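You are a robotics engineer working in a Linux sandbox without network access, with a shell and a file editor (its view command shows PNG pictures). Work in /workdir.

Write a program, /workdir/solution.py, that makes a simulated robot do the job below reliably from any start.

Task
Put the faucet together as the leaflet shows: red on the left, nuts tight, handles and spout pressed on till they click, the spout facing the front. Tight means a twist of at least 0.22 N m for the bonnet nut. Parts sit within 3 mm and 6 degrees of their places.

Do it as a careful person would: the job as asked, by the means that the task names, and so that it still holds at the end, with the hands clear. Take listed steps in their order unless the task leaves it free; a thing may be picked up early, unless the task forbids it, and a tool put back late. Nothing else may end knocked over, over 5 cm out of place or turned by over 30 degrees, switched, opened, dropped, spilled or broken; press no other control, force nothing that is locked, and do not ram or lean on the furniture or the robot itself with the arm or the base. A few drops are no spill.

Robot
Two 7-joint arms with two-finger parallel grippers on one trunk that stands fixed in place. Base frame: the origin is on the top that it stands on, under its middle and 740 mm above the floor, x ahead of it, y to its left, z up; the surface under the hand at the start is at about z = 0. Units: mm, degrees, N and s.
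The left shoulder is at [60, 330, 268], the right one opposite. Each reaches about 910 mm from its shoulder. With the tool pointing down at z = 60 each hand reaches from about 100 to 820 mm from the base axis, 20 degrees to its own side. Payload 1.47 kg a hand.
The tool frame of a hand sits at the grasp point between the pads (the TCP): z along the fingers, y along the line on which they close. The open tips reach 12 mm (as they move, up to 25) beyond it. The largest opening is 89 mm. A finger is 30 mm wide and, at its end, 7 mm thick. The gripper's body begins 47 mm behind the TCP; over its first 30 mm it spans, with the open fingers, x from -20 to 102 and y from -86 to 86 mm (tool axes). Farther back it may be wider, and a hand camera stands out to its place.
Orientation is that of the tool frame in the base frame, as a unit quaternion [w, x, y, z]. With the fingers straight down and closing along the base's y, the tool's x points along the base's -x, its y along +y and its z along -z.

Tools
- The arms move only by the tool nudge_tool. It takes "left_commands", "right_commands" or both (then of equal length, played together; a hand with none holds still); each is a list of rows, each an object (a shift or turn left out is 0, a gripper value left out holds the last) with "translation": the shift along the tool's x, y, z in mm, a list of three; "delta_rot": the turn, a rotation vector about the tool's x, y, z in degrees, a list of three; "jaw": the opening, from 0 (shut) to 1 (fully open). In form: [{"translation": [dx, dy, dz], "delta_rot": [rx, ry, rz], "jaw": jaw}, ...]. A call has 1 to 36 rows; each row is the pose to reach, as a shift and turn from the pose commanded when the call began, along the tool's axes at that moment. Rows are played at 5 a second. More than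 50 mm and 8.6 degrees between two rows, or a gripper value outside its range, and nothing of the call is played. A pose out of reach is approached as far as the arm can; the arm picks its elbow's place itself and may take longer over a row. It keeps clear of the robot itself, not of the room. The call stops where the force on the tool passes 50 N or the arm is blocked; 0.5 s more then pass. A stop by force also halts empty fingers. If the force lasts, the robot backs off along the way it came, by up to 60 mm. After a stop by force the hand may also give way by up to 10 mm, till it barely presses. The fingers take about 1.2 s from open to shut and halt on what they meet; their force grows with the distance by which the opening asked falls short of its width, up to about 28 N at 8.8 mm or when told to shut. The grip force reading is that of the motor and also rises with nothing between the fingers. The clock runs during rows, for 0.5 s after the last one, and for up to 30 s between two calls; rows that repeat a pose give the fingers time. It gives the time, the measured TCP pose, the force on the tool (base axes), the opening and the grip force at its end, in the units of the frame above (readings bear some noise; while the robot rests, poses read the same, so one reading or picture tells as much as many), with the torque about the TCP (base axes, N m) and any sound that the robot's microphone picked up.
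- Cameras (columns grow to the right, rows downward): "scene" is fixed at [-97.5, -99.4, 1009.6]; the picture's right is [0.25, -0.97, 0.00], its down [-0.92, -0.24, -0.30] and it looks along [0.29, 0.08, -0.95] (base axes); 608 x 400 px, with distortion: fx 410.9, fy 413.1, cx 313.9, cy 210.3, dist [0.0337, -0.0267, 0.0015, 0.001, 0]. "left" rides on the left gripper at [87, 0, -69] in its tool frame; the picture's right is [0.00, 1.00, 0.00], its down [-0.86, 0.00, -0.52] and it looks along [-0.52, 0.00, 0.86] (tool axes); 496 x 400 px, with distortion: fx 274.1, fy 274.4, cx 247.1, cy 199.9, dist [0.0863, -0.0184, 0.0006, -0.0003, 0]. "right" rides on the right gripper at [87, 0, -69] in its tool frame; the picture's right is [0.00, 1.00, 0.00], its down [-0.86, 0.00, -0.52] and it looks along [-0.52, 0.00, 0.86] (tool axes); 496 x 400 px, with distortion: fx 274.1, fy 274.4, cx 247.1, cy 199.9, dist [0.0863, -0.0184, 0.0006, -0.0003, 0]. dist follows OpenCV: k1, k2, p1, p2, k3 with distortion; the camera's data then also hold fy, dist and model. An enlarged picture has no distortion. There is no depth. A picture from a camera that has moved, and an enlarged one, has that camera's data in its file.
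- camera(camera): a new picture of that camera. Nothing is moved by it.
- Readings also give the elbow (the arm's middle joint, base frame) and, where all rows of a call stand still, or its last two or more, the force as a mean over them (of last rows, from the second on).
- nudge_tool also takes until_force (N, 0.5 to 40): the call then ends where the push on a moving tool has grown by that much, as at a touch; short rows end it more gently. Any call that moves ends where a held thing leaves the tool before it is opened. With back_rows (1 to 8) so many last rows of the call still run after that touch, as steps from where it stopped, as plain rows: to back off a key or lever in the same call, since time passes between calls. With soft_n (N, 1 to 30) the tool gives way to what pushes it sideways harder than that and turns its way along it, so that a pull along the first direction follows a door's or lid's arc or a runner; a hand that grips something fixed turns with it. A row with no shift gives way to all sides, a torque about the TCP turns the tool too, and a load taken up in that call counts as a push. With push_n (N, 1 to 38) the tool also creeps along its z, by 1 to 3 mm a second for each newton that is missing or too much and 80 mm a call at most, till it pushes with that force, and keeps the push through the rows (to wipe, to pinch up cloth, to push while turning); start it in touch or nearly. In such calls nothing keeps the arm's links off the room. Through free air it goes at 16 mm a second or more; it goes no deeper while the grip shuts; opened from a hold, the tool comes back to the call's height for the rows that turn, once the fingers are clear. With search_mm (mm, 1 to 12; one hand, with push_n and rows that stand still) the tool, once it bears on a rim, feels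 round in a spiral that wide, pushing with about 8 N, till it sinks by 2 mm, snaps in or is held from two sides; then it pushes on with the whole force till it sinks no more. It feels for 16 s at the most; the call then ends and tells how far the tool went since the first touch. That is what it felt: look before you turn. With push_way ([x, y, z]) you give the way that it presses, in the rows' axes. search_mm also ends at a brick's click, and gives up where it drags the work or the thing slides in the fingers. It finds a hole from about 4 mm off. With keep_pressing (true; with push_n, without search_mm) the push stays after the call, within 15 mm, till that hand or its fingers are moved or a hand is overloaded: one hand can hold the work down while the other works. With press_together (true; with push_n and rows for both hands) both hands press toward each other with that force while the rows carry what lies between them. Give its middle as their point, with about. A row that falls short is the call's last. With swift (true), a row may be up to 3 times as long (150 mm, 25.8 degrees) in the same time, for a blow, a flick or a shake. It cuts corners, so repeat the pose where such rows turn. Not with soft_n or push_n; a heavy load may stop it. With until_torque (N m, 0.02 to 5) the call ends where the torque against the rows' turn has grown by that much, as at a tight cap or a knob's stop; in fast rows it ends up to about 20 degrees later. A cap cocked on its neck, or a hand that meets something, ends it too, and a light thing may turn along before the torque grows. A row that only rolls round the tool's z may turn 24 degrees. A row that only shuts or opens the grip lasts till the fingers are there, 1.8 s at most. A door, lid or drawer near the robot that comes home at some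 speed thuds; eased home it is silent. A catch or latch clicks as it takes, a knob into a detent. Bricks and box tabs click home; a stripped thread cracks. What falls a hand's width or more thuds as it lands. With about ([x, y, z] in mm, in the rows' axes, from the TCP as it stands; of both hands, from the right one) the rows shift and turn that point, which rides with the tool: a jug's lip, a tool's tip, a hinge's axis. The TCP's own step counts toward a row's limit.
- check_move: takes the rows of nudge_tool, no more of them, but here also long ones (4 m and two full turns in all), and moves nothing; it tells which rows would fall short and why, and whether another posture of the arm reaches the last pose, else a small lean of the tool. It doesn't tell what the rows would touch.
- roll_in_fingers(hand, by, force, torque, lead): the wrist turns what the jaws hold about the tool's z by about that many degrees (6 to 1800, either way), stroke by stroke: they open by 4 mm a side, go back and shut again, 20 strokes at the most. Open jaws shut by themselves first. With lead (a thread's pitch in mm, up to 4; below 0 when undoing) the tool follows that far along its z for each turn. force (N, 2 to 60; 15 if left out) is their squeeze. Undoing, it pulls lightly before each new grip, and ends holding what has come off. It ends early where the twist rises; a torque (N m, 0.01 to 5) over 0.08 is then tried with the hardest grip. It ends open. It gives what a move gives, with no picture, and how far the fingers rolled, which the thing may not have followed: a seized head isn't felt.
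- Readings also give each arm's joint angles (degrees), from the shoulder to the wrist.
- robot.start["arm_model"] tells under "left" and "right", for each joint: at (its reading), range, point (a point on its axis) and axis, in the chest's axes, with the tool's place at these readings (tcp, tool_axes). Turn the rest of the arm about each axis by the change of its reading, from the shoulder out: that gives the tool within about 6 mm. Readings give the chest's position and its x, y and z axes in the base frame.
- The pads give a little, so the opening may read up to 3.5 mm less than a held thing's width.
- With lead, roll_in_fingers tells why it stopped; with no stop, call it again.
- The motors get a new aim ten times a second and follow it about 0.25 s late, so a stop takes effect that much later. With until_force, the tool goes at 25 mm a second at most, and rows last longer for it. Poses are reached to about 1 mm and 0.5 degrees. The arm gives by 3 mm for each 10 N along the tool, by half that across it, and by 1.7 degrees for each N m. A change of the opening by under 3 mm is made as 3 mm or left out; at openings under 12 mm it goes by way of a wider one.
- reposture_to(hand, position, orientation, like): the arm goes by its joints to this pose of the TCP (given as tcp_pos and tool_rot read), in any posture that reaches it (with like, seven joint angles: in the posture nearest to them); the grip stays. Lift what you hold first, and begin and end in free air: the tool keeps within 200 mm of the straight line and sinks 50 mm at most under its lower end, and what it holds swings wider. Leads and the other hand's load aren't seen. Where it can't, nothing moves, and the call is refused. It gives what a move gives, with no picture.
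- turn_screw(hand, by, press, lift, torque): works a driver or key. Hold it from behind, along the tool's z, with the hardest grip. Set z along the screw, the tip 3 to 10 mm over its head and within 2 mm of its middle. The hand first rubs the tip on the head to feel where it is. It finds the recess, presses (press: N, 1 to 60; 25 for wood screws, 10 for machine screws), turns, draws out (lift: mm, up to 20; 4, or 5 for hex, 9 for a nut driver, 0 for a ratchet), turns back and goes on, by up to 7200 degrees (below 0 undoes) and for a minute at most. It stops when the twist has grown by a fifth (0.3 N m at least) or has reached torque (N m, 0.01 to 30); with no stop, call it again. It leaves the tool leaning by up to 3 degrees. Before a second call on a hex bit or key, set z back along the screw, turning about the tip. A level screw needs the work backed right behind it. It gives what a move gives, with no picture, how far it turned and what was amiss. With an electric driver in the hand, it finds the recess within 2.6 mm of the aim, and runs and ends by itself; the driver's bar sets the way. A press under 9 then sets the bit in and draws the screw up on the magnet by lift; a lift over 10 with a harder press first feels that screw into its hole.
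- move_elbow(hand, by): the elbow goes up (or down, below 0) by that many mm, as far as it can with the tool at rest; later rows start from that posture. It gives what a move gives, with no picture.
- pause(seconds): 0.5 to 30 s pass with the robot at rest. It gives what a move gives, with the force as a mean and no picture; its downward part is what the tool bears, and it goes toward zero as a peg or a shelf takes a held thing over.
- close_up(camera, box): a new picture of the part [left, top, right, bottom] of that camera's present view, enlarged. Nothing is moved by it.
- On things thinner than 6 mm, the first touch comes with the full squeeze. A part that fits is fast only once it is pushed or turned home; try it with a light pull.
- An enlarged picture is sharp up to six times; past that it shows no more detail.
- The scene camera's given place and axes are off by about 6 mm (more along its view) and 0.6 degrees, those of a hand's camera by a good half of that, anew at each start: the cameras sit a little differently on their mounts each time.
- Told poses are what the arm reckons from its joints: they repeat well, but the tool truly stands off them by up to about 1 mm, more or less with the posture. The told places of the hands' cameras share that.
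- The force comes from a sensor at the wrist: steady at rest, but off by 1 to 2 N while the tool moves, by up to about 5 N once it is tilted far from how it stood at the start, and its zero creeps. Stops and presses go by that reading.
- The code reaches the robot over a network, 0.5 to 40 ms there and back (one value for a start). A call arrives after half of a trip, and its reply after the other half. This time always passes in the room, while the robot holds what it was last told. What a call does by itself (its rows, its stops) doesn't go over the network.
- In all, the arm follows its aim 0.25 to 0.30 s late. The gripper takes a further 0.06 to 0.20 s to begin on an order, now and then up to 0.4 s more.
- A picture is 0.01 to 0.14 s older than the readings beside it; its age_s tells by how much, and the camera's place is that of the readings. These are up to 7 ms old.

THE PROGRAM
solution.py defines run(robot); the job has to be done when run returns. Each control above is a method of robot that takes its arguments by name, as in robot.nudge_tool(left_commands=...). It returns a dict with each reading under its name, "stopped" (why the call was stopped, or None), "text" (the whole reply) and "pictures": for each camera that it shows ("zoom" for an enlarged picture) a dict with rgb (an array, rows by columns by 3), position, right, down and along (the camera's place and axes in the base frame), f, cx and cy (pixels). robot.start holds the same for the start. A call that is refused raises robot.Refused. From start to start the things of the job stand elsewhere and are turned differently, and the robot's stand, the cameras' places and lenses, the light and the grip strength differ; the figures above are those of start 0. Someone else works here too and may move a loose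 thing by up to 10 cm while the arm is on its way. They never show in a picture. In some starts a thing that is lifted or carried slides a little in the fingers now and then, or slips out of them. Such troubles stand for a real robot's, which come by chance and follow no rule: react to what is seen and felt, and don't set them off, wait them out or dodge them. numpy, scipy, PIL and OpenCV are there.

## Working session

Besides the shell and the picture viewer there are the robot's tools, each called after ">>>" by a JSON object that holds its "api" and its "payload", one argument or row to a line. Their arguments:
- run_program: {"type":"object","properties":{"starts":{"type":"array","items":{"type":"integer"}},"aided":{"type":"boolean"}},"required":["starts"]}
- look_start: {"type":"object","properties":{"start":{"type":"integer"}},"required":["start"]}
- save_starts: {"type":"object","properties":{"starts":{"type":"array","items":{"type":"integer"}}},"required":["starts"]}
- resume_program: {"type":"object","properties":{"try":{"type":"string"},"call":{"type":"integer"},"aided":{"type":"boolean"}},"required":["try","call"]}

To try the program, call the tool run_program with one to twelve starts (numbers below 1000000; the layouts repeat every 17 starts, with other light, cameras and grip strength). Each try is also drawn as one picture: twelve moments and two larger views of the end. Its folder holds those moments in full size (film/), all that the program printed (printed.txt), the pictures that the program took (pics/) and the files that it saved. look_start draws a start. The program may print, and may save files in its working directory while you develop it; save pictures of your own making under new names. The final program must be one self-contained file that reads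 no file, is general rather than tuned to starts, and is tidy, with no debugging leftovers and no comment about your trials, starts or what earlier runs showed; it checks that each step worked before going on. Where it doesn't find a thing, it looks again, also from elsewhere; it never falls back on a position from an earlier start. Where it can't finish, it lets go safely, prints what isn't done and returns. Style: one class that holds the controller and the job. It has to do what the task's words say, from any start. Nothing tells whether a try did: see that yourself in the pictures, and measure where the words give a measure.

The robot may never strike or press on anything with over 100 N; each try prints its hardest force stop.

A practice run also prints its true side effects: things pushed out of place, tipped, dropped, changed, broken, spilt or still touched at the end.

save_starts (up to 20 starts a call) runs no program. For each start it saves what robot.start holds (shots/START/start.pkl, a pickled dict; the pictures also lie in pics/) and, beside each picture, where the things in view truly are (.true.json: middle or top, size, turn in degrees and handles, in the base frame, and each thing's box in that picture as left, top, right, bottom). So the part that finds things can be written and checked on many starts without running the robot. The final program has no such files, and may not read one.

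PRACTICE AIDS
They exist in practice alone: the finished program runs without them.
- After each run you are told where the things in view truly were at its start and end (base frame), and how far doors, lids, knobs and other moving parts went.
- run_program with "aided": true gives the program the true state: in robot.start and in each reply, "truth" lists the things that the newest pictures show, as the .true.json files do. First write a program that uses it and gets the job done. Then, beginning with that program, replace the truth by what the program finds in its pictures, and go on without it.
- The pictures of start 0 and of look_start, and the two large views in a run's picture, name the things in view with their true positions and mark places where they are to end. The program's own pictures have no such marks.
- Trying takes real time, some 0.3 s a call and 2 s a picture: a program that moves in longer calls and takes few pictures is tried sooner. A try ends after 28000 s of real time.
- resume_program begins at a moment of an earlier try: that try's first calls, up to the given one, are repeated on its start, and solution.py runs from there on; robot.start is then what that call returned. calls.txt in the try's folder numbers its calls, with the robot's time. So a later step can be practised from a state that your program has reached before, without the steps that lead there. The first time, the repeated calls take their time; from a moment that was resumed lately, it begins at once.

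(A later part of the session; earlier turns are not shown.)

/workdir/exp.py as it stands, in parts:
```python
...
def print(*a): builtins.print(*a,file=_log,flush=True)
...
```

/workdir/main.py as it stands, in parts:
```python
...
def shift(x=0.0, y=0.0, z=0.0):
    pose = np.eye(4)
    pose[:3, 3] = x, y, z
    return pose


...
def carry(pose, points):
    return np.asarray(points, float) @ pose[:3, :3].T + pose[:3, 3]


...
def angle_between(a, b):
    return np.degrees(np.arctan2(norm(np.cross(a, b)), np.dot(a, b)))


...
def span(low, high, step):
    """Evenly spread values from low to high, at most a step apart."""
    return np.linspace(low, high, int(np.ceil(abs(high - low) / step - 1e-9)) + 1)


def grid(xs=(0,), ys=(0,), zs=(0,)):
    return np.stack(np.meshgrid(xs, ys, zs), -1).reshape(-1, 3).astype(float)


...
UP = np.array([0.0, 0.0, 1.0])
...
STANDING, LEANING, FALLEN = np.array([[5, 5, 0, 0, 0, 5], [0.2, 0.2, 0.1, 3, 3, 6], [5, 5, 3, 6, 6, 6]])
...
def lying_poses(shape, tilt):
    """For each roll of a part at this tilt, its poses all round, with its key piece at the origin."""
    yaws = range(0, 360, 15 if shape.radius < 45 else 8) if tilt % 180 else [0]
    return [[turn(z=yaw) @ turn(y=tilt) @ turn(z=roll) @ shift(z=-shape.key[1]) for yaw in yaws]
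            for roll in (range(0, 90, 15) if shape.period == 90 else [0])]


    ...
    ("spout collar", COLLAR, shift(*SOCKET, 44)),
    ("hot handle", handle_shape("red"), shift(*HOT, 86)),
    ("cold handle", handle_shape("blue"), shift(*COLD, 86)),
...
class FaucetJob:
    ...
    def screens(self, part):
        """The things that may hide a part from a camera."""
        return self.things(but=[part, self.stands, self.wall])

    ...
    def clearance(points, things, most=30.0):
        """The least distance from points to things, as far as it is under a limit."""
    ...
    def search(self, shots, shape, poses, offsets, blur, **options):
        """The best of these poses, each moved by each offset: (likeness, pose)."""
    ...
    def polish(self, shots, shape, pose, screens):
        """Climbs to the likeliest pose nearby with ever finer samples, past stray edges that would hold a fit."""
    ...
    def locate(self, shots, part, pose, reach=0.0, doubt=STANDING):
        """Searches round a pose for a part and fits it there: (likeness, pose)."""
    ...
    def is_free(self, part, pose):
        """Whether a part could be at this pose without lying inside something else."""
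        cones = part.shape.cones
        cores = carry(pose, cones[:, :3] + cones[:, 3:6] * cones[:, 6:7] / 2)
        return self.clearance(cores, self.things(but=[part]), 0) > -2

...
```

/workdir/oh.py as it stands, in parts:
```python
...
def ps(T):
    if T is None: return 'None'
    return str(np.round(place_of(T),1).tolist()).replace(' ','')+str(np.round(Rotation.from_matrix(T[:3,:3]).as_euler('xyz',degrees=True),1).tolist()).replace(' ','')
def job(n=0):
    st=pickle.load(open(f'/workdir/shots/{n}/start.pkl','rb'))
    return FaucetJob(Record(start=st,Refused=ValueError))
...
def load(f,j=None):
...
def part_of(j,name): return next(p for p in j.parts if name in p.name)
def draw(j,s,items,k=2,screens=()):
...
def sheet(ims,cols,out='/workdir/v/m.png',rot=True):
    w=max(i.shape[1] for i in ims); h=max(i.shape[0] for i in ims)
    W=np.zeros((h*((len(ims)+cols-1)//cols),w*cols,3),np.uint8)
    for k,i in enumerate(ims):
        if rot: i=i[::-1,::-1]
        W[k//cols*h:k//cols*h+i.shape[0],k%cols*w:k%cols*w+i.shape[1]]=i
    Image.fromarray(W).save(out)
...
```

```bash
cd /workdir && sed -n 1010,1420p solution.py
```

```text
        wood = cv2.morphologyEx(self.layer(shot, "wood"), cv2.MORPH_OPEN, np.ones((5, 5)))
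        for x, y, _ in self.blobs(shot, cv2.morphologyEx(wood, cv2.MORPH_CLOSE, np.ones((25, 25))), 28, 14000, 40000):
            poses = [shift(x, y) @ turn(z=yaw) for yaw in range(0, 360, 3)]
            pose = self.fit([shot], BLOCK, self.search([shot], BLOCK, poses, square(30, 3), 3.0)[1], STANDING)
            score, pose = self.search([shot], BLOCK, [pose, pose @ turn(z=180)], grid(), 1.0)
            if score > 0.65:
                self.note_block(pose)

    def in_block(self, part):
        return (part.stand is not None and self.block.pose is not None and part.pose is not None
                and upright(part.pose) and part.pose[2, 3] < 20)

    def note_block(self, pose):
        """What stands in the block goes along with it."""
        for part in filter(self.in_block, self.parts):
            part.pose = pose @ inv(self.block.pose) @ part.pose
        self.block.pose = pose

    def missing(self):
        return [part for part in self.parts if part.pose is None]

    def locate(self, shots, part, pose, reach=0.0, doubt=STANDING):
        """Searches round a pose for a part and fits it there: (likeness, pose)."""
        screens = self.screens(part)
        yaws = {0: [0], 90: range(-45, 45, 9), 360: range(-8, 9, 4)}[part.shape.period] if reach else [0]
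        options = {"screens": screens, "open_hole": upright(pose) and pose[2, 3] < 10}
        poses = [shift(*place_of(pose)) @ turn(z=yaw) @ shift(*-place_of(pose)) @ pose for yaw in yaws]
        pose = self.search(shots, part.shape, poses, square(reach, 1.5), 1.0, **options)[1]
        doubt = doubt * (1, 1, 1, 1, 1, bool(part.shape.period) or not upright(pose))
        pose = self.fit(shots, part.shape, pose, doubt, screens=screens)
        return self.search(shots, part.shape, [pose], grid(), 0.5, **options)

    def is_free(self, part, pose):
        """Whether a part could be at this pose without lying inside something else."""
        cones = part.shape.cones
        cores = carry(pose, cones[:, :3] + cones[:, 3:6] * cones[:, 6:7] / 2)
        return self.clearance(cores, self.things(but=[part]), 0) > -2

    def identify(self, spot):
        """Takes a close look at a spot and notes the missing part that stands there."""
        shot = self.shoot(spot, 55)
        kinds = {id(part.shape): part for part in sorted(self.parts[-3::-1], key=lambda part: part.pose is None)}
        score, pose, part = max((self.locate([shot], part, shift(*spot[:2]), 24) + (part,) for part in kinds.values()),
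                                key=lambda found: found[0])
        if score > 0.66 and part.pose is None and self.is_free(part, pose):
            part.pose = pose

    def lean_in_hole(self, shots, part, pose):
        """Fits a part that leans in a hole, given its upright pose there: (likeness, pose)."""
        hole, screens = pose @ shift(z=11), self.screens(part)
        yaws = grid(zs=span(-12, 12, 1.5) if part.shape.period else (0,))
        most = 3 if part.shape.period else 6
        for leans, blur in ((square(most, 1.2), 1.2), (yaws, 1.0), (square(0.8, 0.4), 0.5)):
            poses = [about(hole, turn(*lean)) @ pose for lean in leans]
            pose = self.search(shots, part.shape, poses, square(0.5, 0.5), blur, screens=screens)[1]
        pose = self.fit(shots, part.shape, pose, LEANING, hole, screens, (1.0, 0.5))
        return self.search(shots, part.shape, [pose], grid(), 0.5, screens=screens)

    def find_in_block(self, part, shot):
        pose = self.block.pose @ part.stand
        if self.frames(shot, carry(pose, part.shape.skin)):
            score, pose = self.lean_in_hole([self.shoot(carry(pose, part.shape.skin), 15)], part, pose)
            part.pose = pose if score > (0.45 if part is self.spout else 0.62) else None

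    def frames(self, shot, points):
        """Whether all these points lie inside a shot."""
        pixels = self.project(shot, points)[0]
        return (pixels > 0).all() and (pixels < shot.rgb.shape[1::-1]).all()

    def glance(self):
        """A wide shot. It forgets loose things that have left their places, and notes those that stand in it."""
        shot = self.shoot()
        self.note_bench(shot)
        for thing in [self.block] + [part for part in self.parts if not part.placed]:
            if thing.pose is not None:
                pixels = self.project(shot, carry(thing.pose, thing.shape.skin[None]))[0]
                if self.sample(self.layer(shot, "mat"), pixels).mean() > 0.93:
                    thing.pose = None
        if self.missing():
            self.find_block(shot)
        for part in (self.spout, self.rod):
            if part.pose is None and self.block.pose is not None:
                self.find_in_block(part, shot)
        for spot in self.spots([shot], "odd", [20], 8, 0.3)[:14]:
            if any(part.pose is None for part in self.parts[:-2]) and self.frames(shot, spot + square(25, 50)):
                self.identify(spot)
        return shot

    def views(self, hand, point, away, side):
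        """Tool poses for a slanting view of a point from about this side, well away from the other arm."""
        back = 180 + bearing(point - self.shoulder(hand))
        for around, slant in ((side, 28), (side - 35, 28), (side + 35, 28), (side, 12), (side / 3, 42),
                              (side / 3 + 180, 20), (side / 4 + 90, 40), (side / 4 - 90, 40)):
            tip = about(shift(*point) @ turn(z=back + around), turn(y=slant))
            if self.clearance(carry(tip, point + grid(zs=span(100, away, 20))), [self.stands, self.leaflet]) < 15:
                continue
            poses = {yaw: tip @ self.view_of(point, away, back + yaw, 18) for yaw in range(-120, 121, 30)}
            for _, pose in sorted(poses.items(), key=lambda each: lean_of(each[1]) + 0.2 * abs(each[0])):
                if (self.from_other_arm(hand, place_of(pose)) > 300
                        and self.room(pose, FULL_OPENING, self.things()) > 25
                        and self.reaches(hand, pose) and not self.overhung(pose, FULL_OPENING)):
                    yield pose

    def circle_round(self, point, away, sides=(-120, 0, 120)):
        """Takes a hand to views of a point from several sides, and yields at each."""
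        def choice(hand):
            return sum(len(list(islice(self.views(hand, point, away, side), 6))) for side in sides), hand == self.hand

        self.use(max(HANDS, key=choice))
        for side in sides:
            views = islice(self.views(self.hand, point, away, side), 0, 24, 2)
            if any(self.gets_to(view, FULL_OPENING) for view in views):
                yield

    def fallen_pose(self, shots, part, spot):
        """The likeliest pose of a fallen part whose key piece is near a spot: (likeness, pose)."""
        shape, core, screens = part.shape, getattr(part.shape, "stem", part.shape), self.screens(part)
        reach = 15 if shape.radius < 45 else 9
        offsets = grid(span(-reach, reach, 3), span(-reach, reach, 3), span(0, 24, 3))
        found = []
        for poses in (poses for tilt in shape.rests for poses in lying_poses(shape, tilt)):
            z = max(spot[2] - 18, -carry(poses[0], core.skin)[:, 2].min())
            found.append(self.search(shots, core, shift(spot[0], spot[1], z) @ poses, offsets, 1.5))
        best = (0.0, None)
        for _, pose in sorted(found, key=lambda each: -each[0])[:3]:
            if core is not shape:
                pose = self.polish(shots, core, pose, screens)
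                rolls = [pose @ turn(z=roll) for roll in range(0, 360, 3)]
                rolls = [roll for roll in rolls if (roll @ NOZZLE)[2, 3] > -5]
                pose = self.search(shots, shape, rolls or [pose], grid(*[span(-3, 3, 1.5)] * 3), 1.5)[1]
            score, pose = self.locate(shots, part, self.polish(shots, shape, pose, screens), doubt=FALLEN)
            skin = carry(pose, shape.skin)
            afloat = self.clearance(skin, screens, skin[:, 2].min())
            if afloat < 4 and self.is_free(part, pose):
                best = max(best, (score, pose), key=lambda each: each[0])
        return best

    def examine(self, part, spot):
        """Looks at a spot from three sides, and notes the part if it rests there in any way."""
        size = part.shape.radius * (1 if part.shape.radius < 45 else 1.5) + 20
        shots = [self.shoot(spot, size) for _ in self.circle_round(spot, 330)]
        score, pose = self.fallen_pose(shots, part, spot) if len(shots) > 1 else (0, None)
        part.pose = pose if score > 0.45 else None

    def find_fallen(self, part, shots):
        """Examines the places where the wide shots hint at a missing part. Chrome shines white on the block."""
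        key, size = part.shape.key[0], 7 if part.shape.radius < 45 else 3
        for colour in [key] + ["white"] * (key == "odd"):
            for spot in self.spots(shots, colour, span(8, 72, 8), size, 0.25)[:3] if part.pose is None else ():
                if part.pose is None:
                    self.examine(part, spot)

    def likely_spots(self, shots, part, places):
        """Where its key piece would be if a part rested at one of these places, the likeliest in the shots first."""
        shape, core, screens = part.shape, getattr(part.shape, "stem", part.shape), self.screens(part)
        middle, low, high = places.mean(0), places.min(0) - 2 * core.radius, places.max(0) + 2 * core.radius
        xs, ys, zs = np.arange(low[0], high[0], 2), np.arange(low[1], high[1], 2), np.arange(1, 104, 2)
        solid = np.any([distance(thing.shape, thing.pose, grid(xs, ys, zs)) < 0 for thing in screens], 0)
        floor = 2 * solid.reshape(len(ys), len(xs), -1).cumprod(2).sum(2).astype(np.float32)
        tilts = [*shape.rests, *(tilt for tilt in range(0, 181, 30) if min(abs(np.subtract(shape.rests, tilt))) > 12)]
        found, spots = [], []
        for pose in (pose for tilt in tilts for poses in lying_poses(shape, tilt)[::2] for pose in poses):
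            skin = carry(pose, core.skin)
            heights = (self.sample(floor, ((places - low)[:, None] + skin)[..., :2] / 2) - skin[:, 2]).max(1)
            offsets = (np.c_[places[:, :2], heights] - middle)[heights + skin[:, 2].min() < 2 * middle[2]]
            if len(offsets):
                found.append(self.search(shots, core, [shift(*middle) @ pose], offsets, 1.5))
        for _, pose in sorted(found, key=lambda each: -each[0]):
            spot = carry(pose, shape.key[1] * UP)
            if all(norm(spot - other) > 15 for other in spots):
                spots.append(spot)
        return spots

    def find_on_things(self, part):
        """Looks for a part where its colours don't stand out: on the faucet body, the block, the leaflet's foot."""
        tops = [carry(thing.pose, top) for thing in self.things() for top in getattr(thing.shape, "tops", ())]
        for places in sorted(tops, key=lambda places: norm(places - part.near, axis=1).min()):
            if part.pose is None:
                shots = [self.shoot(places, 25) for _ in self.circle_round(places.mean(0), 330)]
                for spot in self.likely_spots(shots, part, places)[:2] if shots else ():
                    if part.pose is None:
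                        self.examine(part, spot)

    def look_round(self):
        """Glances over the working hand's side of the bench for as long as parts are missing."""
        return [self.glance() for station in STATIONS if self.missing() and self.look_from(*station)]

    def seek(self, part):
        """Finds a part again: round the place where it was, on its seat, then all over the bench."""
        part.pose = None
        shots = [self.glance() for _ in self.circle_round(part.near * (1, 1, 0), 420)]
        if part.pose is not None and part.stand is None:
            self.examine(part, carry(part.pose, part.shape.key[1] * UP))
        home = self.body.pose @ part.seat
        if part.pose is None and norm((part.near - place_of(home))[:2]) < 80:
            self.measure(part, home, (-150, 40, 150))
        self.find_fallen(part, shots)
        for hand in sorted(HANDS, key=lambda hand: hand != self.hand):
            if part.pose is None:
                self.use(hand)
                self.find_fallen(part, self.look_round())
        self.find_on_things(part)
        if part.pose is None:
            raise RuntimeError("it is not in sight")

    def survey(self, _):
        """Calibrates both cameras at the faucet body and looks over the bench."""
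        for self.hand in HANDS if self.hand is None else ():
            self.lift(360 - self.tool()[2, 3], 40)
        shots = []
        for hand in HANDS:
            self.use(hand)
            if hand not in self.body_seen_by:
                self.calibrate()
            if self.leaflet.pose is None:
                self.find_leaflet()
            shots += self.look_round()
        for part in self.missing():
            self.find_fallen(part, shots)

    # ------------------------------------------------------------ choosing a grasp

    @staticmethod
    def resting(part):
        """A part's pose as it is taken: plumb on its foot, well inside the play of its hole, or as it lies."""
        axis = part.pose[:3, 2]
        if upright(part.pose):
            righting = unit(np.cross(axis, UP)) * angle_between(axis, UP) * (1 if part.stand is None else 0.5)
            return about(shift(*carry(part.pose, 12 * UP)), turn(*righting)) @ part.pose
        if part.shape.period:
            return part.pose
        return shift(*place_of(part.pose)) @ turn(z=bearing(axis)) @ turn(y=angle_between(axis, UP))

    @staticmethod
    def upright_grasps(shape, lean):
        """(Tool pose in the part's frame, width). A leaning tool holds with the low corner of its pads."""
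        x, tip, width = shape.grip
        return [(shift(x, 0, tip + 0.12 * lean) @ turn(z=yaw) @ turn(y=angle)
                 @ shift(-8 * np.sign(angle), 0, tip_reach(width)) @ DOWN, width)
                for yaw in range(0, 360, shape.period or 15) for angle in {lean, -lean}]

    def fallen_grasps(self, part):
        """(Tool pose in the part's frame, width), with the pads square to a piece of the part."""
        pose = self.resting(part)
        frames = [(hold @ turn(y=lean), width) for hold, width in part.shape.holds if abs((pose @ hold)[2, 1]) < 0.6
                  for lean in range(0, 360, 10)]
        return [(frame @ shift(corner, 0, tip_reach(width) - depth) @ DOWN, width) for frame, width in frames
                if (pose @ frame)[2, 2] > 0.5 for corner, depth in product((-11, -6, 0, 6, 11), (12, 6.5, 3.5, 2))]

    @staticmethod
    def off_the_mat(tools, width):
        """Which tool poses lean within bounds and keep the finger tips and the camera over the mat."""
        corners = np.vstack([grid((-15, 15), (-width / 2 - 10, width / 2 + 10), tip_reach(width)), (120, 0, -60)])
        return ((tools[..., 2, :3] @ corners.T).min(-1) + tools[..., 2, 3] > 1.2) & (tools[..., 2, 2] < -0.53)

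    @staticmethod
    def weakness(shape, grasp, width):
        """How poorly a grasp holds: by little of the pads, or far from the part's middle."""
        pads = carry(grasp, grid(span(-14, 14, 4), 0, tip_reach(width) - span(1, 22, 3)))
        bite = (distance(shape, np.eye(4), pads) < -0.2 * min(width, 20)).sum()
        return 60 / (1 + bite) + 0.05 * norm(carry(grasp, 14 * UP) - shape.middle)

    @staticmethod
    def times_tried(part, tool):
        return sum(norm((tool - old)[:3, :3]) < 0.5 and norm(place_of(tool - old)) < 15 for old in part.tried)

    def stance(self, hand, tool, width, things):
        """How awkward it is to take or let go at a tool pose, and the opening for it; None if it can't be done."""
        if self.room(tool, width, things) < 1:
            return None
        for gap in (22, 14, 7):
            room = min(self.room(shift(z=up) @ tool @ shift(z=-back), width + gap, things)
                       for up, back in ((0, 0), (15, 0), (35, 0), (70, 0), (0, 50)))
            if room > gap / 7:
                in_reach = all(self.reaches(hand, shift(z=up) @ tool) for up in (0, 80))
                if not in_reach or self.overhung(tool, width + gap):
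                    return None
                angles = self.posture(hand, tool)[0]
                cost = (22 - gap) / 2 + max(0, 8 - room) + (angles[6] / 90) ** 2 + ((angles[3] - 122) / 40) ** 4
                return Record(cost=cost + (lean_of(tool) / 15) ** 2, opening=width + gap)
        return None

    def plans(self, part, grasps, goals, drops=(0,)):
        """Ways to take a part and leave it at one of these poses, the firm and easy ones first."""
        things, pose = self.things(but=[part]), self.resting(part)
        goals, itself = np.reshape(goals, (-1, 4, 4)), [Record(shape=part.shape, pose=pose)]
        grasps = [(self.weakness(part.shape, grasp, width) + 8 * self.times_tried(part, pose @ grasp), grasp, width)
                  for grasp, width in grasps
                  if self.off_the_mat(pose @ grasp, width) and self.off_the_mat(goals @ grasp, width).any()]
        grasps.sort(key=lambda each: each[0] + (lean_of(pose @ each[1]) / 25) ** 2)
        picks = (Record(hand=hand, grasp=grasp, width=width, take=take, cost=weakness + take.cost + (hand != self.hand))
                 for weakness, grasp, width in grasps
                 if self.room(pose @ grasp, width + 3, itself) > 0.5
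                 and self.room(shift(z=20) @ pose @ grasp, width + 14, itself) > 0.5
                 for hand in HANDS if (take := self.stance(hand, pose @ grasp, width, things)))
        while some := sorted(islice(picks, 96), key=lambda pick: pick.cost):
            for first in range(0, len(some), 8):
                plans = [Record(**vars(pick), leave=leave, goal=goal, drop=drop)
                         for pick, drop in product(some[first:first + 8], drops)
                         for leave, goal in self.endings(pick, goals, drop, things)[:2]]
                yield from sorted(plans, key=lambda plan: plan.cost + plan.leave.cost + plan.drop)

    def endings(self, pick, goals, drop, things):
        """(Stance, goal) of the goals at which a part can be left from a grasp, the easiest first.

        A part that is laid down is best stood up later if it lies across the line from the shoulder.
        """
        goals, ways = goals[self.off_the_mat(goals @ pick.grasp, pick.width)], []
        leans = lean_of(goals @ pick.grasp)
        for goal in goals[leans < leans.min(initial=90) + 0.01]:
            leave = self.stance(pick.hand, shift(z=drop) @ goal @ pick.grasp, pick.width, things)
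            if leave:
                leave.cost += 30 * (goal[:3, 2] @ self.from_trunk(place_of(goal)) + 0.2) ** 2
                ways.append((leave, goal))
        return sorted(ways, key=lambda way: way[0].cost)

    def choose(self, part, plans):
        """The first plan that has a clear way and that the robot itself finds in reach, with a margin; else None."""
        for plan in islice(plans, 30):
            self.use(plan.hand)
            take, leave = self.resting(part) @ plan.grasp, shift(z=plan.drop) @ plan.goal @ plan.grasp
            take = shift(*-8 * self.from_trunk(place_of(take))) @ take
            there = self.way_to(take, plan.take.opening)
            onward = self.routes(take, leave, plan.width, carry(inv(plan.grasp), part.shape.skin),
                                 self.posture(self.hand, take)[0][6])
            if there and any(self.allowed(there + on[:4]) and self.allowed(there + on) for on in onward):
                return plan
        return None

    def plan_to_seat(self, part):
        seats = [self.body.pose @ part.seat @ turn(z=yaw) for yaw in range(0, 360, part.shape.period or 15)]
        drops = (0, 13) if part.shape is COLLAR else (0,)
        for lean in (0, 14, 26, 38):
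            plan = self.choose(part, self.plans(part, self.upright_grasps(part.shape, lean), seats, drops))
            if plan:
                return plan
        self.shove(part)
        raise RuntimeError("it stood where neither hand could take it")

    def shoves(self, part):
        """(Hand, start, end, step back) of level strokes that would push a part, or one end of it, into the open."""
        things, itself = self.things(but=[part]), [Record(shape=part.shape, pose=part.pose)]
        skin, spine = carry(part.pose, part.shape.skin), carry(part.pose, part.shape.spine[:, :3])
        heights = max(skin[:, 2].min(), 0) + 3, skin[:, 2].mean()
        spots = [np.r_[spot[:2], z] for z in heights for spot in (skin.mean(0), spine[0], spine[-1])]
        ways = circle(1, 0, step=0.26)[0]
        rooms = np.array([[self.clearance(skin + by * way, things, 80) for by in (0, 10, 35, 70)] for way in ways])
        ways = [ways[k] for k in np.argsort(-rooms.sum(1)) if rooms[k].min() > min(rooms[k, 0], 6) - 2]
        for lean, way, spot in product((0, 25, 50), ways, spots):
            for toward, yaw in product(range(0, 360, 45 if lean else 360), range(0, 360, 90)):
                tool = turn(*lean * carry(turn(z=toward), way)) @ turn(z=bearing(way) + yaw) @ DOWN
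                tips = carry(tool, self.hand_skin(0))
                tool = shift(*spot - tips[tips[:, 2] < tips[:, 2].min() + 0.5].mean(0)) @ tool
                poses = [shift(*by * way) @ tool for by in span(40, 0, 8)]
                while self.room(poses[-1], 0, things) > 3 > self.room(poses[-1], 0, itself):
                    poses.append(shift(*-5 * way) @ poses[-1])
                start, end, back = poses[-1], poses[0], shift(z=-70 - 2 * lean)
                lifts = [pose @ shift(z=z) for pose in (start, end) for z in span(0, back[2, 3], 25)]
                if (all(self.room(pose, 0, things) > 3 for pose in lifts + poses) and not self.times_tried(part, start)
                        and not any(self.overhung(pose @ back, 0) for pose in (start, end))):
                    yield from ((hand, start, end, back) for hand in HANDS
                                if all(self.reaches(hand, pose) for pose in lifts))

    def free_spots(self, part):
        """Some roomy places on the mat, handy to an arm and not far from a part."""
        margin = part.shape.radius + 90
        spots = grid(span(160, 500, 20), span(self.bench[0, 1] + margin, self.bench[1, 1] - margin, 20))
        room = np.min([distance(thing.shape, thing.pose, spots + 15 * UP) for thing in self.things(but=[part])], 0)
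        out = np.min([norm((spots - self.shoulder(hand))[:, :2], axis=1) for hand in HANDS], 0)
        far = 0.08 * norm(spots - part.near, axis=1) + 0.15 * abs(out - 450)
        merit = np.minimum(room - part.shape.radius, 80) - far
        for _ in range(3):
            if room[merit.argmax()] > part.shape.radius:
                yield spots[merit.argmax()]
            merit[norm(spots - spots[merit.argmax()], axis=1) < 150] = -np.inf

    def rests_for(self, part, tilt):
        """Poses in which a part can be put by: upright, or on its side at this tilt."""
        if part.stand is not None and not tilt:
            yaws = range(0, 360, 20) if self.block.pose is not None else ()
            poses = [self.block.pose @ part.stand @ turn(z=yaw) for yaw in yaws]
            others = self.things(but=[part, self.block])
            return [pose for pose in poses if self.clearance(carry(pose, part.shape.skin), others, 45) >= 45]
        spins = {0: range(0, 360, 15), 90: range(45, 360, 90), 360: (90, 270)}[part.shape.period] if tilt else [0]
        return self.in_the_open(part, [turn(y=tilt) @ turn(z=spin) for spin in spins])

    def in_the_open(self, part, attitudes):
        """Poses of a part on roomy places of the mat, in these attitudes and facing any way."""
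        lying = [shift(*-carry(attitude, part.shape.middle)) @ attitude for attitude in attitudes]
        height = -carry(lying[0], part.shape.skin)[:, 2].min()
        return [shift(*spot + height * UP) @ turn(z=yaw) @ pose
                for spot in self.free_spots(part) for yaw in range(0, 360, 36) for pose in lying]

    # ------------------------------------------------------------ taking and leaving

    def look_again(self, part):
        """Measures a part's pose from just above it."""
        before, part.near = part.pose, carry(part.pose, part.shape.middle)
        wide, close = self.glance(), self.shoot(carry(before, part.shape.skin), 12)
        if self.in_block(part):
            yaws = [self.block.pose @ turn(z=yaw) for yaw in span(-6, 6, 1.5)]
            block = self.search([wide], BLOCK, yaws, square(15, 1.5), 1.5)[1]
            self.note_block(self.fit([wide], BLOCK, block, STANDING))
            score, pose = self.lean_in_hole([close], part, self.block.pose @ part.stand)
        else:
            score, pose = self.locate([close], part, before, 6)
        if score < (0.55 if upright(before) and part is not self.spout else 0.35):
            part.pose = None
            raise RuntimeError("it is no longer where it was")
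        part.pose = pose
```

```bash
cd /workdir && sed -n 1420,1770p solution.py; cat oh.py
```

```text
    def take(self, part, plan):
        """Comes down gently round a part, grips it and lifts it free."""
        part.tried.append(self.resting(part) @ plan.grasp)
        above = shift(z=45) @ part.tried[-1]
        narrow = self.room(above, FULL_OPENING, self.things(but=[part])) < 4 or self.overhung(above, FULL_OPENING)
        self.travel(above, plan.take.opening if narrow else FULL_OPENING)
        self.look_again(part)
        tool = self.resting(part) @ plan.grasp
        if self.room(tool, plan.take.opening, self.things(but=[part])) < 0:
            raise RuntimeError("something has come in the way of the hand")
        self.jaws(plan.take.opening)
        self.go(shift(z=45) @ tool)
        self.come_down(tool)
        self.jaws(0)
        self.held = Record(part=part, pose=inv(plan.grasp), width=plan.width)
        self.check_hold()
        if upright(part.pose):
            self.look_at_grip()
        way = self.resting(part)[:3, 2] if upright(part.pose) else UP
        self.go(shift(*way * (part.shape.entry + 6)) @ self.tool(), 6)
        self.check_hold()

    def come_down(self, tool):
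        """Lowers the empty hand to a pose, and lifts it again if it meets anything."""
        start = self.aim[self.hand]
        if self.line(tool, 5, until_force=6)["short"] and self.tool()[2, 3] > tool[2, 3] + 2:
            self.go(start)
            raise RuntimeError("the hand met something on its way down")

    def holds(self):
        return self.held is not None and 0.6 * self.held.width < self.opening() < self.held.width + 4

    def check_hold(self):
        if not self.holds():
            raise RuntimeError("it is not in the fingers")
        self.held.part.near = carry(self.tool() @ self.held.pose, self.held.part.shape.middle)

    def held_shots(self):
        """Pictures of the held part: all of it and, of a long one, its key piece."""
        self.check_hold()
        shape, pose = self.held.part.shape, self.tool() @ self.held.pose
        shots = [self.shoot(carry(pose, shape.skin), 8)]
        return shots + ([self.shoot(carry(pose, shape.key[1] * UP), 24)] if shape.radius > 45 else [])

    def look_at_grip(self):
        """Measures how a part sits between the pads while it still stands on its foot."""
        part, tool, shots = self.held.part, self.tool(), self.held_shots()
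        pose = tool @ self.held.pose
        pose[2, 3] = part.pose[2, 3]
        foot = shift(*carry(pose, 12 * UP) - place_of(tool)) @ tool
        slide, lean = (2, 0) if part.stand is None else (0.5, 4.5)
        poses = [about(foot, turn(y=angle)) @ pose for angle in span(-lean, lean, 0.3)]
        screens = self.screens(part)
        pose = self.search(shots, part.shape, poses, square(slide, 0.5), 0.4, screens=screens)[1]
        doubt = np.array([slide, slide, 0, 0.1 * lean, lean, 0])
        self.held.pose = inv(tool) @ self.fit(shots, part.shape, pose, doubt, foot, screens, (1.0, 0.5))

    def look_in_hand(self):
        """Measures how the carried part sits between the pads, where it may have slid or swung."""
        part, shape, tool, shots = self.held.part, self.held.part.shape, self.tool(), self.held_shots()
        pose, pads, screens = tool @ self.held.pose, tool @ shift(z=14), self.screens(part)
        swings = [about(pads, turn(y=angle)) @ pose for angle in span(-12, 12, 120 / shape.radius)]
        slides = grid(span(-7, 7, 1), (0,), span(-3, 10, 1)) @ tool[:3, :3].T
        slid = self.search(shots, shape, swings, slides, 0.6, screens=screens)[1]
        plumb = upright(part.pose)
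        doubt = np.array([3, 0.3, 1, 0.5, 5, bool(shape.period)] if plumb else [3, 0.3, 3, 2, 5, 2])
        guesses = [pose] + [self.fit(shots, shape, start, doubt, pads, screens) for start in (pose, slid)]
        scores = [self.search(shots, shape, [guess], grid(), 0.25, screens=screens)[0] for guess in guesses]
        self.held.pose = inv(tool) @ guesses[np.argmax(np.add(scores, (0.03, 0.05, 0)))]

    def sink(self, tool, step=0.6):
        """Sinks slowly to a pose, or till something is touched. Tells how far the tool stays over it."""
        self.line(shift(z=-1.5) @ tool, step, until_force=2.5)
        self.check_hold()
        return self.tool()[2, 3] - tool[2, 3]

    def push(self, lowest, force, steady=0.0):
        """Pushes down step by step, to a height, a force or a click. Tells if it clicked.

        The tool gives way to the sides. Steady is the share of its tips' drift that each step takes back.
        """
        start = self.tool()
        for _ in range(60):
            load = self.force() - self.unloaded
            if load[2] > force or self.tool()[2, 3] < lowest:
                break
            aside = 0.12 * load[:2] + steady * carry(start - self.tool(), tip_reach(0) * UP)[:2]
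            if "snap" in self.play([shift(*aside, -1.2) @ self.aim[self.hand]] * 3)["text"]:
                return True
        return False

    def look_at_goal(self, goal, base):
        """The held part's goal on a base as seen from just above, which makes up for the errors of this posture."""
        part, tool, top = self.held.part, self.tool(), base.shape.skin[:, 2].max()
        guides = [base] + [under for under in self.parts[:4] if under.done and norm((under.pose - goal)[:2, 3]) < 10]
        shot = self.shoot(grid(goal[0, 3], goal[1, 3], (top - 6, top + 34)), 22)
        screens = self.screens(part) + [Record(shape=part.shape, pose=tool @ self.held.pose)]
        offsets = square(2.4, 0.15) if base is self.body else square(5, 0.25)
        scores = sum(self.likeness(shot, guide.shape, guide.pose, offsets, 0.3, screens) for guide in guides)
        return shift(*offsets[(scores - 0.06 * (norm(offsets, axis=1) / offsets.max()) ** 2).argmax()]) @ goal

    def feel_way_in(self, goal, entry):
        """Lowers the held part to a goal. On a rim it tries all round; more finely once it is hemmed in."""
        height, level, probes = entry + 1, np.inf, [np.zeros(3)]
        for tries in range(1, 61):
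            probe = probes.pop(0)
            tool = shift(*probe) @ goal @ inv(self.held.pose)
            self.go(shift(z=height + 2.5) @ tool, 10)
            sideways = (self.force() - self.unloaded) * (1, 1, 0)
            height = self.sink(tool)
            if 1.0 < height < self.held.part.shape.snug:
                self.push(tool[2, 3] - 3, 22)
                self.ease()
                self.look_in_hand()
                height = (self.tool() @ self.held.pose - goal)[2, 3]
            if height < self.held.part.shape.slack:
                return
            if height < level - 3:
                level, goal, probes = height, shift(*probe / 2) @ goal, list(PROBES)
            elif norm(sideways) > 1.5:
                goal, probes = shift(*0.4 * unit(sideways)) @ goal, list(PROBES / 2)
            if not probes:
                break
            if tries % 3 == 0:
                self.look_in_hand()
        raise RuntimeError("it doesn't go onto its seat")

    def let_go(self, pose, opening):
        """Opens the hand on a part that now rests at this pose, and draws the hand off it."""
        part, self.held = self.held.part, None
        part.pose = pose
        self.ease()
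        self.jaws(opening)
        back = self.tool() @ shift(z=-50)
        rise = carry(pose, part.shape.skin)[:, 2].max() + 20 - carry(back, self.hand_skin(opening))[:, 2].min()
        self.glide(self.straight(self.tool(), back, 8) + self.straight(back, shift(z=max(rise, 0)) @ back, 15))

    def hover(self, goal):
        """The tool pose that has the held part well over a goal."""
        return shift(z=self.held.part.shape.entry + 50) @ goal @ inv(self.held.pose)

    def leave(self, plan, base):
        """Carries the held part to its goal, on a base or else on the mat, and lets go of it there."""
        part = self.held.part
        self.travel(self.hover(plan.goal))
        self.look_in_hand()
        self.unloaded = self.force()
        if base:
            self.feel_way_in(shift(z=plan.drop) @ self.look_at_goal(plan.goal, base), part.shape.entry - plan.drop)
        else:
            self.go(shift(z=20) @ plan.goal @ inv(self.held.pose), 10)
            self.sink(shift(z=-2) @ plan.goal @ inv(self.held.pose))
        self.let_go(plan.goal, plan.leave.opening)

    def put_by(self, plan):
        part = self.held.part
        in_hole = part.stand is not None and upright(plan.goal)
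        self.leave(plan, self.block if in_hole else None)
        if in_hole:
            part.stand = inv(self.block.pose) @ plan.goal

    def ease(self):
        """Takes the load off the hand, so that nothing springs when it opens or lifts."""
        for _ in range(4):
            load = self.force() - self.unloaded
            if norm(load) < 3:
                break
            self.play([shift(*load * (0.12, 0.12, 0.22)) @ self.aim[self.hand]] * 2)

    def stand_up(self, part, most):
        """Sets a fallen part upright or, if that is more awkward than a limit, first lays it down more handily."""
        grasps, standing = self.fallen_grasps(part), self.rests_for(part, part.shape.rights)
        for goals, limit in ((standing, most), (self.rests_for(part, part.shape.side), np.inf), (standing, np.inf),
                             (self.in_the_open(part, [self.resting(part)]), np.inf)):
            plans = islice(self.plans(part, grasps, goals), 60)
            plan = self.choose(part, (plan for plan in plans if plan.cost < limit))
            if plan:
                self.take(part, plan)
                return self.put_by(plan)
        self.shove(part)

    def shove(self, part):
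        """Pushes a part that can't be gripped toward the open, with the shut finger tips."""
        for hand, start, end, back in islice(self.shoves(part), 40):
            self.use(hand)
            way = self.way_to(start @ back)
            if way and self.allowed(way + [start, end]):
                part.tried.append(start)
                self.jaws(0)
                self.travel(start @ back)
                self.come_down(start)
                self.line(end, 3, until_force=8)
                part.near, part.pose = carry(self.tool(), tip_reach(0) * UP), None
                free = shift(*3 * unit(place_of(start - end))) @ self.tool()
                return self.glide([free] + self.straight(free, free @ back, 10))
        raise RuntimeError("neither hand can get at it")

    # ------------------------------------------------------------ the steps

    def measure(self, part, home, sides=(-110, 110)):
        """Looks at a part on its seat from some sides and notes its pose."""
        middle, skin = carry(home, part.shape.middle), carry(home, part.shape.skin)
        shots = [self.shoot(skin, 8) for _ in self.circle_round(middle, 300, sides)]
        if not shots:
            raise RuntimeError("no camera gets a view of its seat")
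        if part.stand is not None:
            score, pose = self.lean_in_hole(shots, part, home)
        else:
            screens = self.screens(part)
            yaws = [home @ turn(z=yaw) for yaw in (range(-20, 21, 4) if part.shape.period else [0])]
            pose = self.search(shots, part.shape, yaws, grid(zs=span(-6, 22, 1)), 0.6, screens=screens)[1]
            score, pose = self.locate(shots, part, pose, doubt=np.array([1, 1, 3, 0, 0, 5]))
        part.pose = pose if score > 0.45 else None

    def check_seat(self, part, lower=0.0, most_turn=5.0):
        """Raises unless a part sits at its place. One that is still loose is then put on anew."""
        home = self.body.pose @ part.seat @ shift(z=-lower)
        self.measure(part, home)
        if part.pose is not None:
            off = inv(home) @ part.pose
            if norm(place_of(off)) < 2.6 and abs(turn_of(off)[2]) < most_turn:
                part.pose = home
                return
        part.placed = part.clicked or part.turned > 0
        part.pose = home if part.placed else part.pose
        raise RuntimeError("it doesn't sit at its place")

    def over(self, part, x, tip, opening, sweep=0):
        """An upright tool pose on a fitted part, with room for the hand to turn on by a sweep; else None."""
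        spot, things = self.body.pose @ part.seat @ shift(x, 0, tip + tip_reach(opening)), self.things(but=[part])
        tools = [spot @ turn(z=yaw) @ DOWN for yaw in range(0, 360, 15)]
        for tool in sorted(tools, key=lambda tool: abs(self.posture(self.hand, tool @ turn(z=sweep / 2))[0][6])):
            turned = [tool @ turn(z=angle) for angle in span(0, sweep, 15)]
            if all(self.clearance(carry(pose, HAND_BODY), things) > 12 and self.reaches(self.hand, pose)
                   for pose in turned):
                return tool
        return None

    def tighten(self, part):
        """Runs a bonnet nut down, stroke by stroke, till the wrist feels the twist that is asked."""
        tool, sweep = next(((tool, sweep) for sweep in (180, 120, 60)
                            if (tool := self.over(part, 0, 4, 34, sweep)) is not None), (None, 0))
        if tool is None:
            raise RuntimeError("the hand has no room to turn")
        self.travel(shift(z=45) @ tool, 46)
        self.come_down(shift(z=-part.turned * PITCH / 360) @ tool)
        while part.turned < 2200:
            reply = self.robot.roll_in_fingers(hand=self.hand, by=sweep, lead=PITCH, torque=TIGHT)
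            self.state.update(reply)
            self.aim[self.hand] = self.tool()
            part.turned += reply["fingers rolled"]
            if "rose to the torque" in reply["text"]:
                self.go(shift(z=45) @ self.tool(), 10)
                return
            self.go(shift(z=-min(part.turned * PITCH / 360, 5)) @ tool @ turn(z=sweep / 2))
            self.go(shift(z=-min(part.turned * PITCH / 360, 5)) @ tool)
        raise RuntimeError("it doesn't get tight")

    def press_home(self, part):
        """Presses on a part with the shut finger tips, harder and harder, till it clicks."""
        tool = self.over(part, part.shape.grip[0], part.shape.skin[:, 2].max(), 0)
        if tool is None:
            raise RuntimeError("the hand has no room to press")
        self.travel(shift(z=25) @ tool)
        self.jaws(0)
        self.go(shift(z=10) @ tool)
        self.unloaded = self.force()
        touch = self.line(shift(z=-4) @ tool, 1.5, until_force=4)
        part.clicked = "snap" in touch["text"] or self.push(tool[2, 3] - 8, 43, steady=0.6)
        self.ease()
        self.go(shift(z=25) @ self.aim[self.hand], 8)
        if not part.clicked:
            raise RuntimeError("it didn't click")

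    def install(self, part):
        if not part.placed:
            self.make_ready(part)
            plan = self.plan_to_seat(part)
            self.take(part, plan)
            self.leave(plan, self.body)
            part.placed = True
        if part.shape is NUT:
            self.tighten(part)
        elif part.shape.period and not part.clicked:
            self.check_seat(part, most_turn=3.0)
            self.press_home(part)
        self.check_seat(part, THREAD if part.shape is NUT else 0)
        part.done = True

    def make_ready(self, part):
        """Sees to it that a part is known and stands upright."""
        for most in (35, 45, 60, np.inf, np.inf):
            if part.pose is None:
                self.seek(part)
            part.near = carry(part.pose, part.shape.middle)
            if upright(part.pose):
                return
            self.stand_up(part, most)
            part.pose = None
        raise RuntimeError("it doesn't stay upright")

    def recover(self):
        """After a step went wrong: puts down what is held and lifts the hand clear."""
        if self.held:
            self.jaws(0)
        if self.held and not self.holds():
            self.held.part.pose, width, self.held = None, self.held.width, None
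            self.jaws(max(width, self.opening()) + 7)
        self.lift(min(240 - self.tool()[2, 3], 60), 6)
        if self.held:
            part, pick = self.held.part, Record(hand=self.hand, grasp=inv(self.held.pose), width=self.held.width)
            for goals in (self.rests_for(part, 0), self.rests_for(part, part.shape.side), part.pose):
                for leave, goal in self.endings(pick, np.reshape(goals, (-1, 4, 4)), 0, self.things())[:3]:
                    if self.way_to(self.hover(goal), margin=9):
                        return self.put_by(Record(goal=goal, drop=0, leave=leave))
            self.sink(shift(z=-self.tool()[2, 3]) @ self.tool(), 2)
            self.let_go(self.tool() @ self.held.pose, self.opening() + 7)
            part.pose = None

    def withdraw(self, _):
        self.recover()
        self.park()

    def attempt(self, step, thing):
        """Does a step on a thing, anew from what is then seen and felt if it goes wrong. Tells if it worked."""
        for failures in range(8):
            try:
                if failures:
                    self.recover()
                step(thing)
                return True
            except (RuntimeError, ValueError, self.robot.Refused) as trouble:
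                print(f"{thing.name}: {trouble}")
        return False

    def run(self):
        if self.attempt(self.survey, self.body):
            for part in (self.spout, self.rod):  # fallen, they may lie across the faucet body
                self.attempt(self.make_ready, part)
            for part in self.parts:
                if not self.attempt(self.install, part):
                    break
        self.attempt(self.withdraw, self.stands)
        undone = [part.name for part in self.parts if not part.done]
        print("Not fitted: " + ", ".join(undone) if undone else "The faucet is put together.")


def run(robot):
    FaucetJob(robot).run()
# offline harness
import sys,glob,pickle,time,os
import numpy as np, cv2
from PIL import Image
exec(''.join(open(f).read() for f in sorted(glob.glob('/workdir/src/*.py'))))
np.set_printoptions(precision=2,suppress=True,linewidth=200)
def ps(T):
    if T is None: return 'None'
    return str(np.round(place_of(T),1).tolist()).replace(' ','')+str(np.round(Rotation.from_matrix(T[:3,:3]).as_euler('xyz',degrees=True),1).tolist()).replace(' ','')
def job(n=0):
    st=pickle.load(open(f'/workdir/shots/{n}/start.pkl','rb'))
    return FaucetJob(Record(start=st,Refused=ValueError))
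_G={}
def gains_of(d):
    if d not in _G:
        j=job(0)
        for f in sorted(glob.glob(d+'/*find_body.pkl')):
            k=int(f.split('/s')[-1][:3]); s=load(f); s2=load(d+f'/s{k+1:03d}')
            if s2.world['faucet body'] is not None: j.balance(s,s2.world['faucet body'])
        _G[d]=j.gains
    return _G[d]
def load(f,j=None):
    f=f.rsplit('.',1)[0] if f.endswith(('.png','.pkl')) else f
    if not os.path.exists(f+'.pkl'): f=glob.glob(f+'*.pkl')[0][:-4]
    s=Record(**pickle.load(open(f+'.pkl','rb'))); s.rgb=np.array(Image.open(f+'.png').convert('RGB')); s.layers={}; s.name=f
    if j:
        j.gains=dict(getattr(s,'gains',None) or gains_of(os.path.dirname(f))); j.lens=s.lens; j.hand=s.hand
        for t in [j.body,j.leaflet,j.block]+j.parts: t.pose=s.world.get(t.name,s.world.get('collar'))
        if j.body.pose is not None:
            j.bench=getattr(s,'bench',place_of(j.body.pose)+[[-420,-640,0],[410,640,0]]); j.wall.pose=shift(j.bench[1,0])
        j.held=s.held and Record(part=part_of(j,s.held[0]),pose=s.held[1])
    return s
def part_of(j,name): return next(p for p in j.parts if name in p.name)
def draw(j,s,items,k=2,screens=()):
    im=cv2.resize(s.rgb,None,fx=k,fy=k,interpolation=cv2.INTER_CUBIC)
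    for shape,pose in items:
        if pose is None: continue
        p,_=j.outline(s,shape,pose,screens)
        for q in j.project(s,carry(pose,p))[0]: cv2.circle(im,tuple(np.clip(np.round((q+.5)*k-.5),-9,9999).astype(int).tolist()),1,(255,0,255),-1)
        for c,p in shape.marks.items():
            p=p[j.in_sight(s,shape,pose,p,screens)]
            if shape in (LEAFLET,BLOCK) if False else (shape is LEAFLET or shape is BLOCK):
              for q in j.project(s,carry(pose,p))[0]: cv2.circle(im,tuple(np.clip(np.round((q+.5)*k-.5),-9,9999).astype(int).tolist()),1,(0,255,255),-1)
    return im
def sheet(ims,cols,out='/workdir/v/m.png',rot=True):
    w=max(i.shape[1] for i in ims); h=max(i.shape[0] for i in ims)
    W=np.zeros((h*((len(ims)+cols-1)//cols),w*cols,3),np.uint8)
    for k,i in enumerate(ims):
        if rot: i=i[::-1,::-1]
        W[k//cols*h:k//cols*h+i.shape[0],k%cols*w:k%cols*w+i.shape[1]]=i
    Image.fromarray(W).save(out)
def P(p,e):
    T=shift(*p); T[:3,:3]=Rotation.from_euler('xyz',e,degrees=True).as_matrix(); return T
```

```bash
cd /workdir && ls runs/035_start87 | sed -n '1,5p'; ls runs/035_start87/s12[3-7]*; grep -n "hot handle\|handle" runs/035_start87/log.txt | tail -12 | cut -c1-260; cat > t16.py <<'E'
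from oh import *
j=job(0)
S=[load(f'runs/035_start87/s{k}',j) for k in (124,125,126)]
part=part_of(j,'hot handle'); part.pose=None
print(ps(j.leaflet.pose))
spot=np.array([551,-419,24.])
shape=part.shape; screens=j.screens(part)
offsets = grid(span(-15, 15, 3), span(-15, 15, 3), span(0, 24, 3))
for tilts in ([0,58,174],[30,90,120,150]):
    found=[]
    for poses in (poses for tilt in tilts for poses in lying_poses(shape, tilt)):
        z = max(spot[2] - 18, -carry(poses[0], shape.skin)[:, 2].min())
        found.append(j.search(S, shape, shift(spot[0], spot[1], z) @ poses, offsets, 1.5))
    for sc,pose in sorted(found,key=lambda e:-e[0])[:3]:
        score,p=j.locate(S,part,j.polish(S,shape,pose,screens),doubt=FALLEN)
        skin=carry(p,shape.skin)
        print(round(sc,2),ps(pose),'->',round(score,2),ps(p),'tilt',round(angle_between(UP,p[:3,2])),'afloat',j.clearance(skin,screens,skin[:,2].min()),j.is_free(part,p))
        last=p
sheet([draw(j,s,[(shape,last)],1) for s in S],3)
E
python3 t16.py
```

```text
calls.txt
film
film.png
log.txt
pics
runs/035_start87/s123_identify.pkl
runs/035_start87/s123_identify.png
runs/035_start87/s124_examine_hot_handle.pkl
runs/035_start87/s124_examine_hot_handle.png
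runs/035_start87/s125_examine_hot_handle.pkl
runs/035_start87/s125_examine_hot_handle.png
runs/035_start87/s126_examine_hot_handle.pkl
runs/035_start87/s126_examine_hot_handle.png
runs/035_start87/s127_glance.pkl
runs/035_start87/s127_glance.png
2200:   shot s815_examine_hot_handle
2201: locate hot handle 0.23 [390.8,123.5,48.1][65.1,28.0,-100.4] from [389.6,124.5,46.0][58.1,27.6,-101.7] (0.3s)
2202: locate hot handle 0.20 [381.8,112.6,27.8][56.7,31.1,-104.8] from [381.1,111.8,28.4][57.1,29.5,-103.0] (0.3s)
2203: locate hot handle 0.24 [390.4,122.9,46.3][-11.4,63.8,167.4] from [389.6,124.4,46.0][-10.5,61.5,172.0] (0.3s)
2204: fallen_pose hot handle [370.89 121.19  50.83] 0.24 [390.4,122.9,46.3][-11.4,63.8,167.4] (24.8s)
2206:   shot s816_examine_hot_handle
2209:   shot s817_examine_hot_handle
2212:   shot s818_examine_hot_handle
2213: locate hot handle 0.20 [379.8,95.5,25.3][59.2,35.5,-102.5] from [380.4,95.4,24.1][61.1,37.5,-103.3] (0.3s)
2214: locate hot handle 0.21 [382.0,116.3,29.2][62.2,-3.6,-84.0] from [382.1,116.3,31.2][63.5,1.7,-86.7] (0.3s)
2215: locate hot handle 0.20 [380.9,96.6,23.2][58.9,43.7,-106.2] from [380.8,95.2,24.2][59.7,44.8,-107.5] (0.2s)
2216: fallen_pose hot handle [367.97 104.96  50.83] 0.00 None (23.2s)
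[565.8,-299.1,0.0][0.0,0.0,-2.0]
0.3 [567.7,-424.3,10.1][54.2,25.1,-122.0] -> 0.32 [570.3,-426.3,16.3][63.9,34.8,-121.4] tilt 69 afloat -2.239688501645958 True
0.29 [568.4,-419.0,8.8][48.5,36.8,-117.9] -> 0.29 [572.7,-419.3,15.3][63.1,41.2,-113.3] tilt 70 afloat -3.8289760392407572 True
0.29 [567.7,-424.3,10.1][38.7,47.3,-147.5] -> 0.32 [570.8,-428.1,16.8][65.3,39.3,-124.7] tilt 71 afloat -3.07019720880095 True
0.53 [536.9,-416.6,32.2][129.2,37.8,101.6] -> 0.74 [537.9,-417.1,32.8][136.2,34.5,110.9] tilt 127 afloat -0.768798202588485 True
0.46 [539.2,-416.0,35.1][123.7,25.7,106.1] -> 0.74 [537.9,-417.1,32.8][136.2,34.4,110.9] tilt 127 afloat -0.75241926668388 True
0.44 [539.9,-416.6,35.1][139.1,48.6,115.9] -> 0.74 [537.9,-417.2,32.8][136.2,34.4,110.9] tilt 127 afloat -0.7641973930008348 True
```

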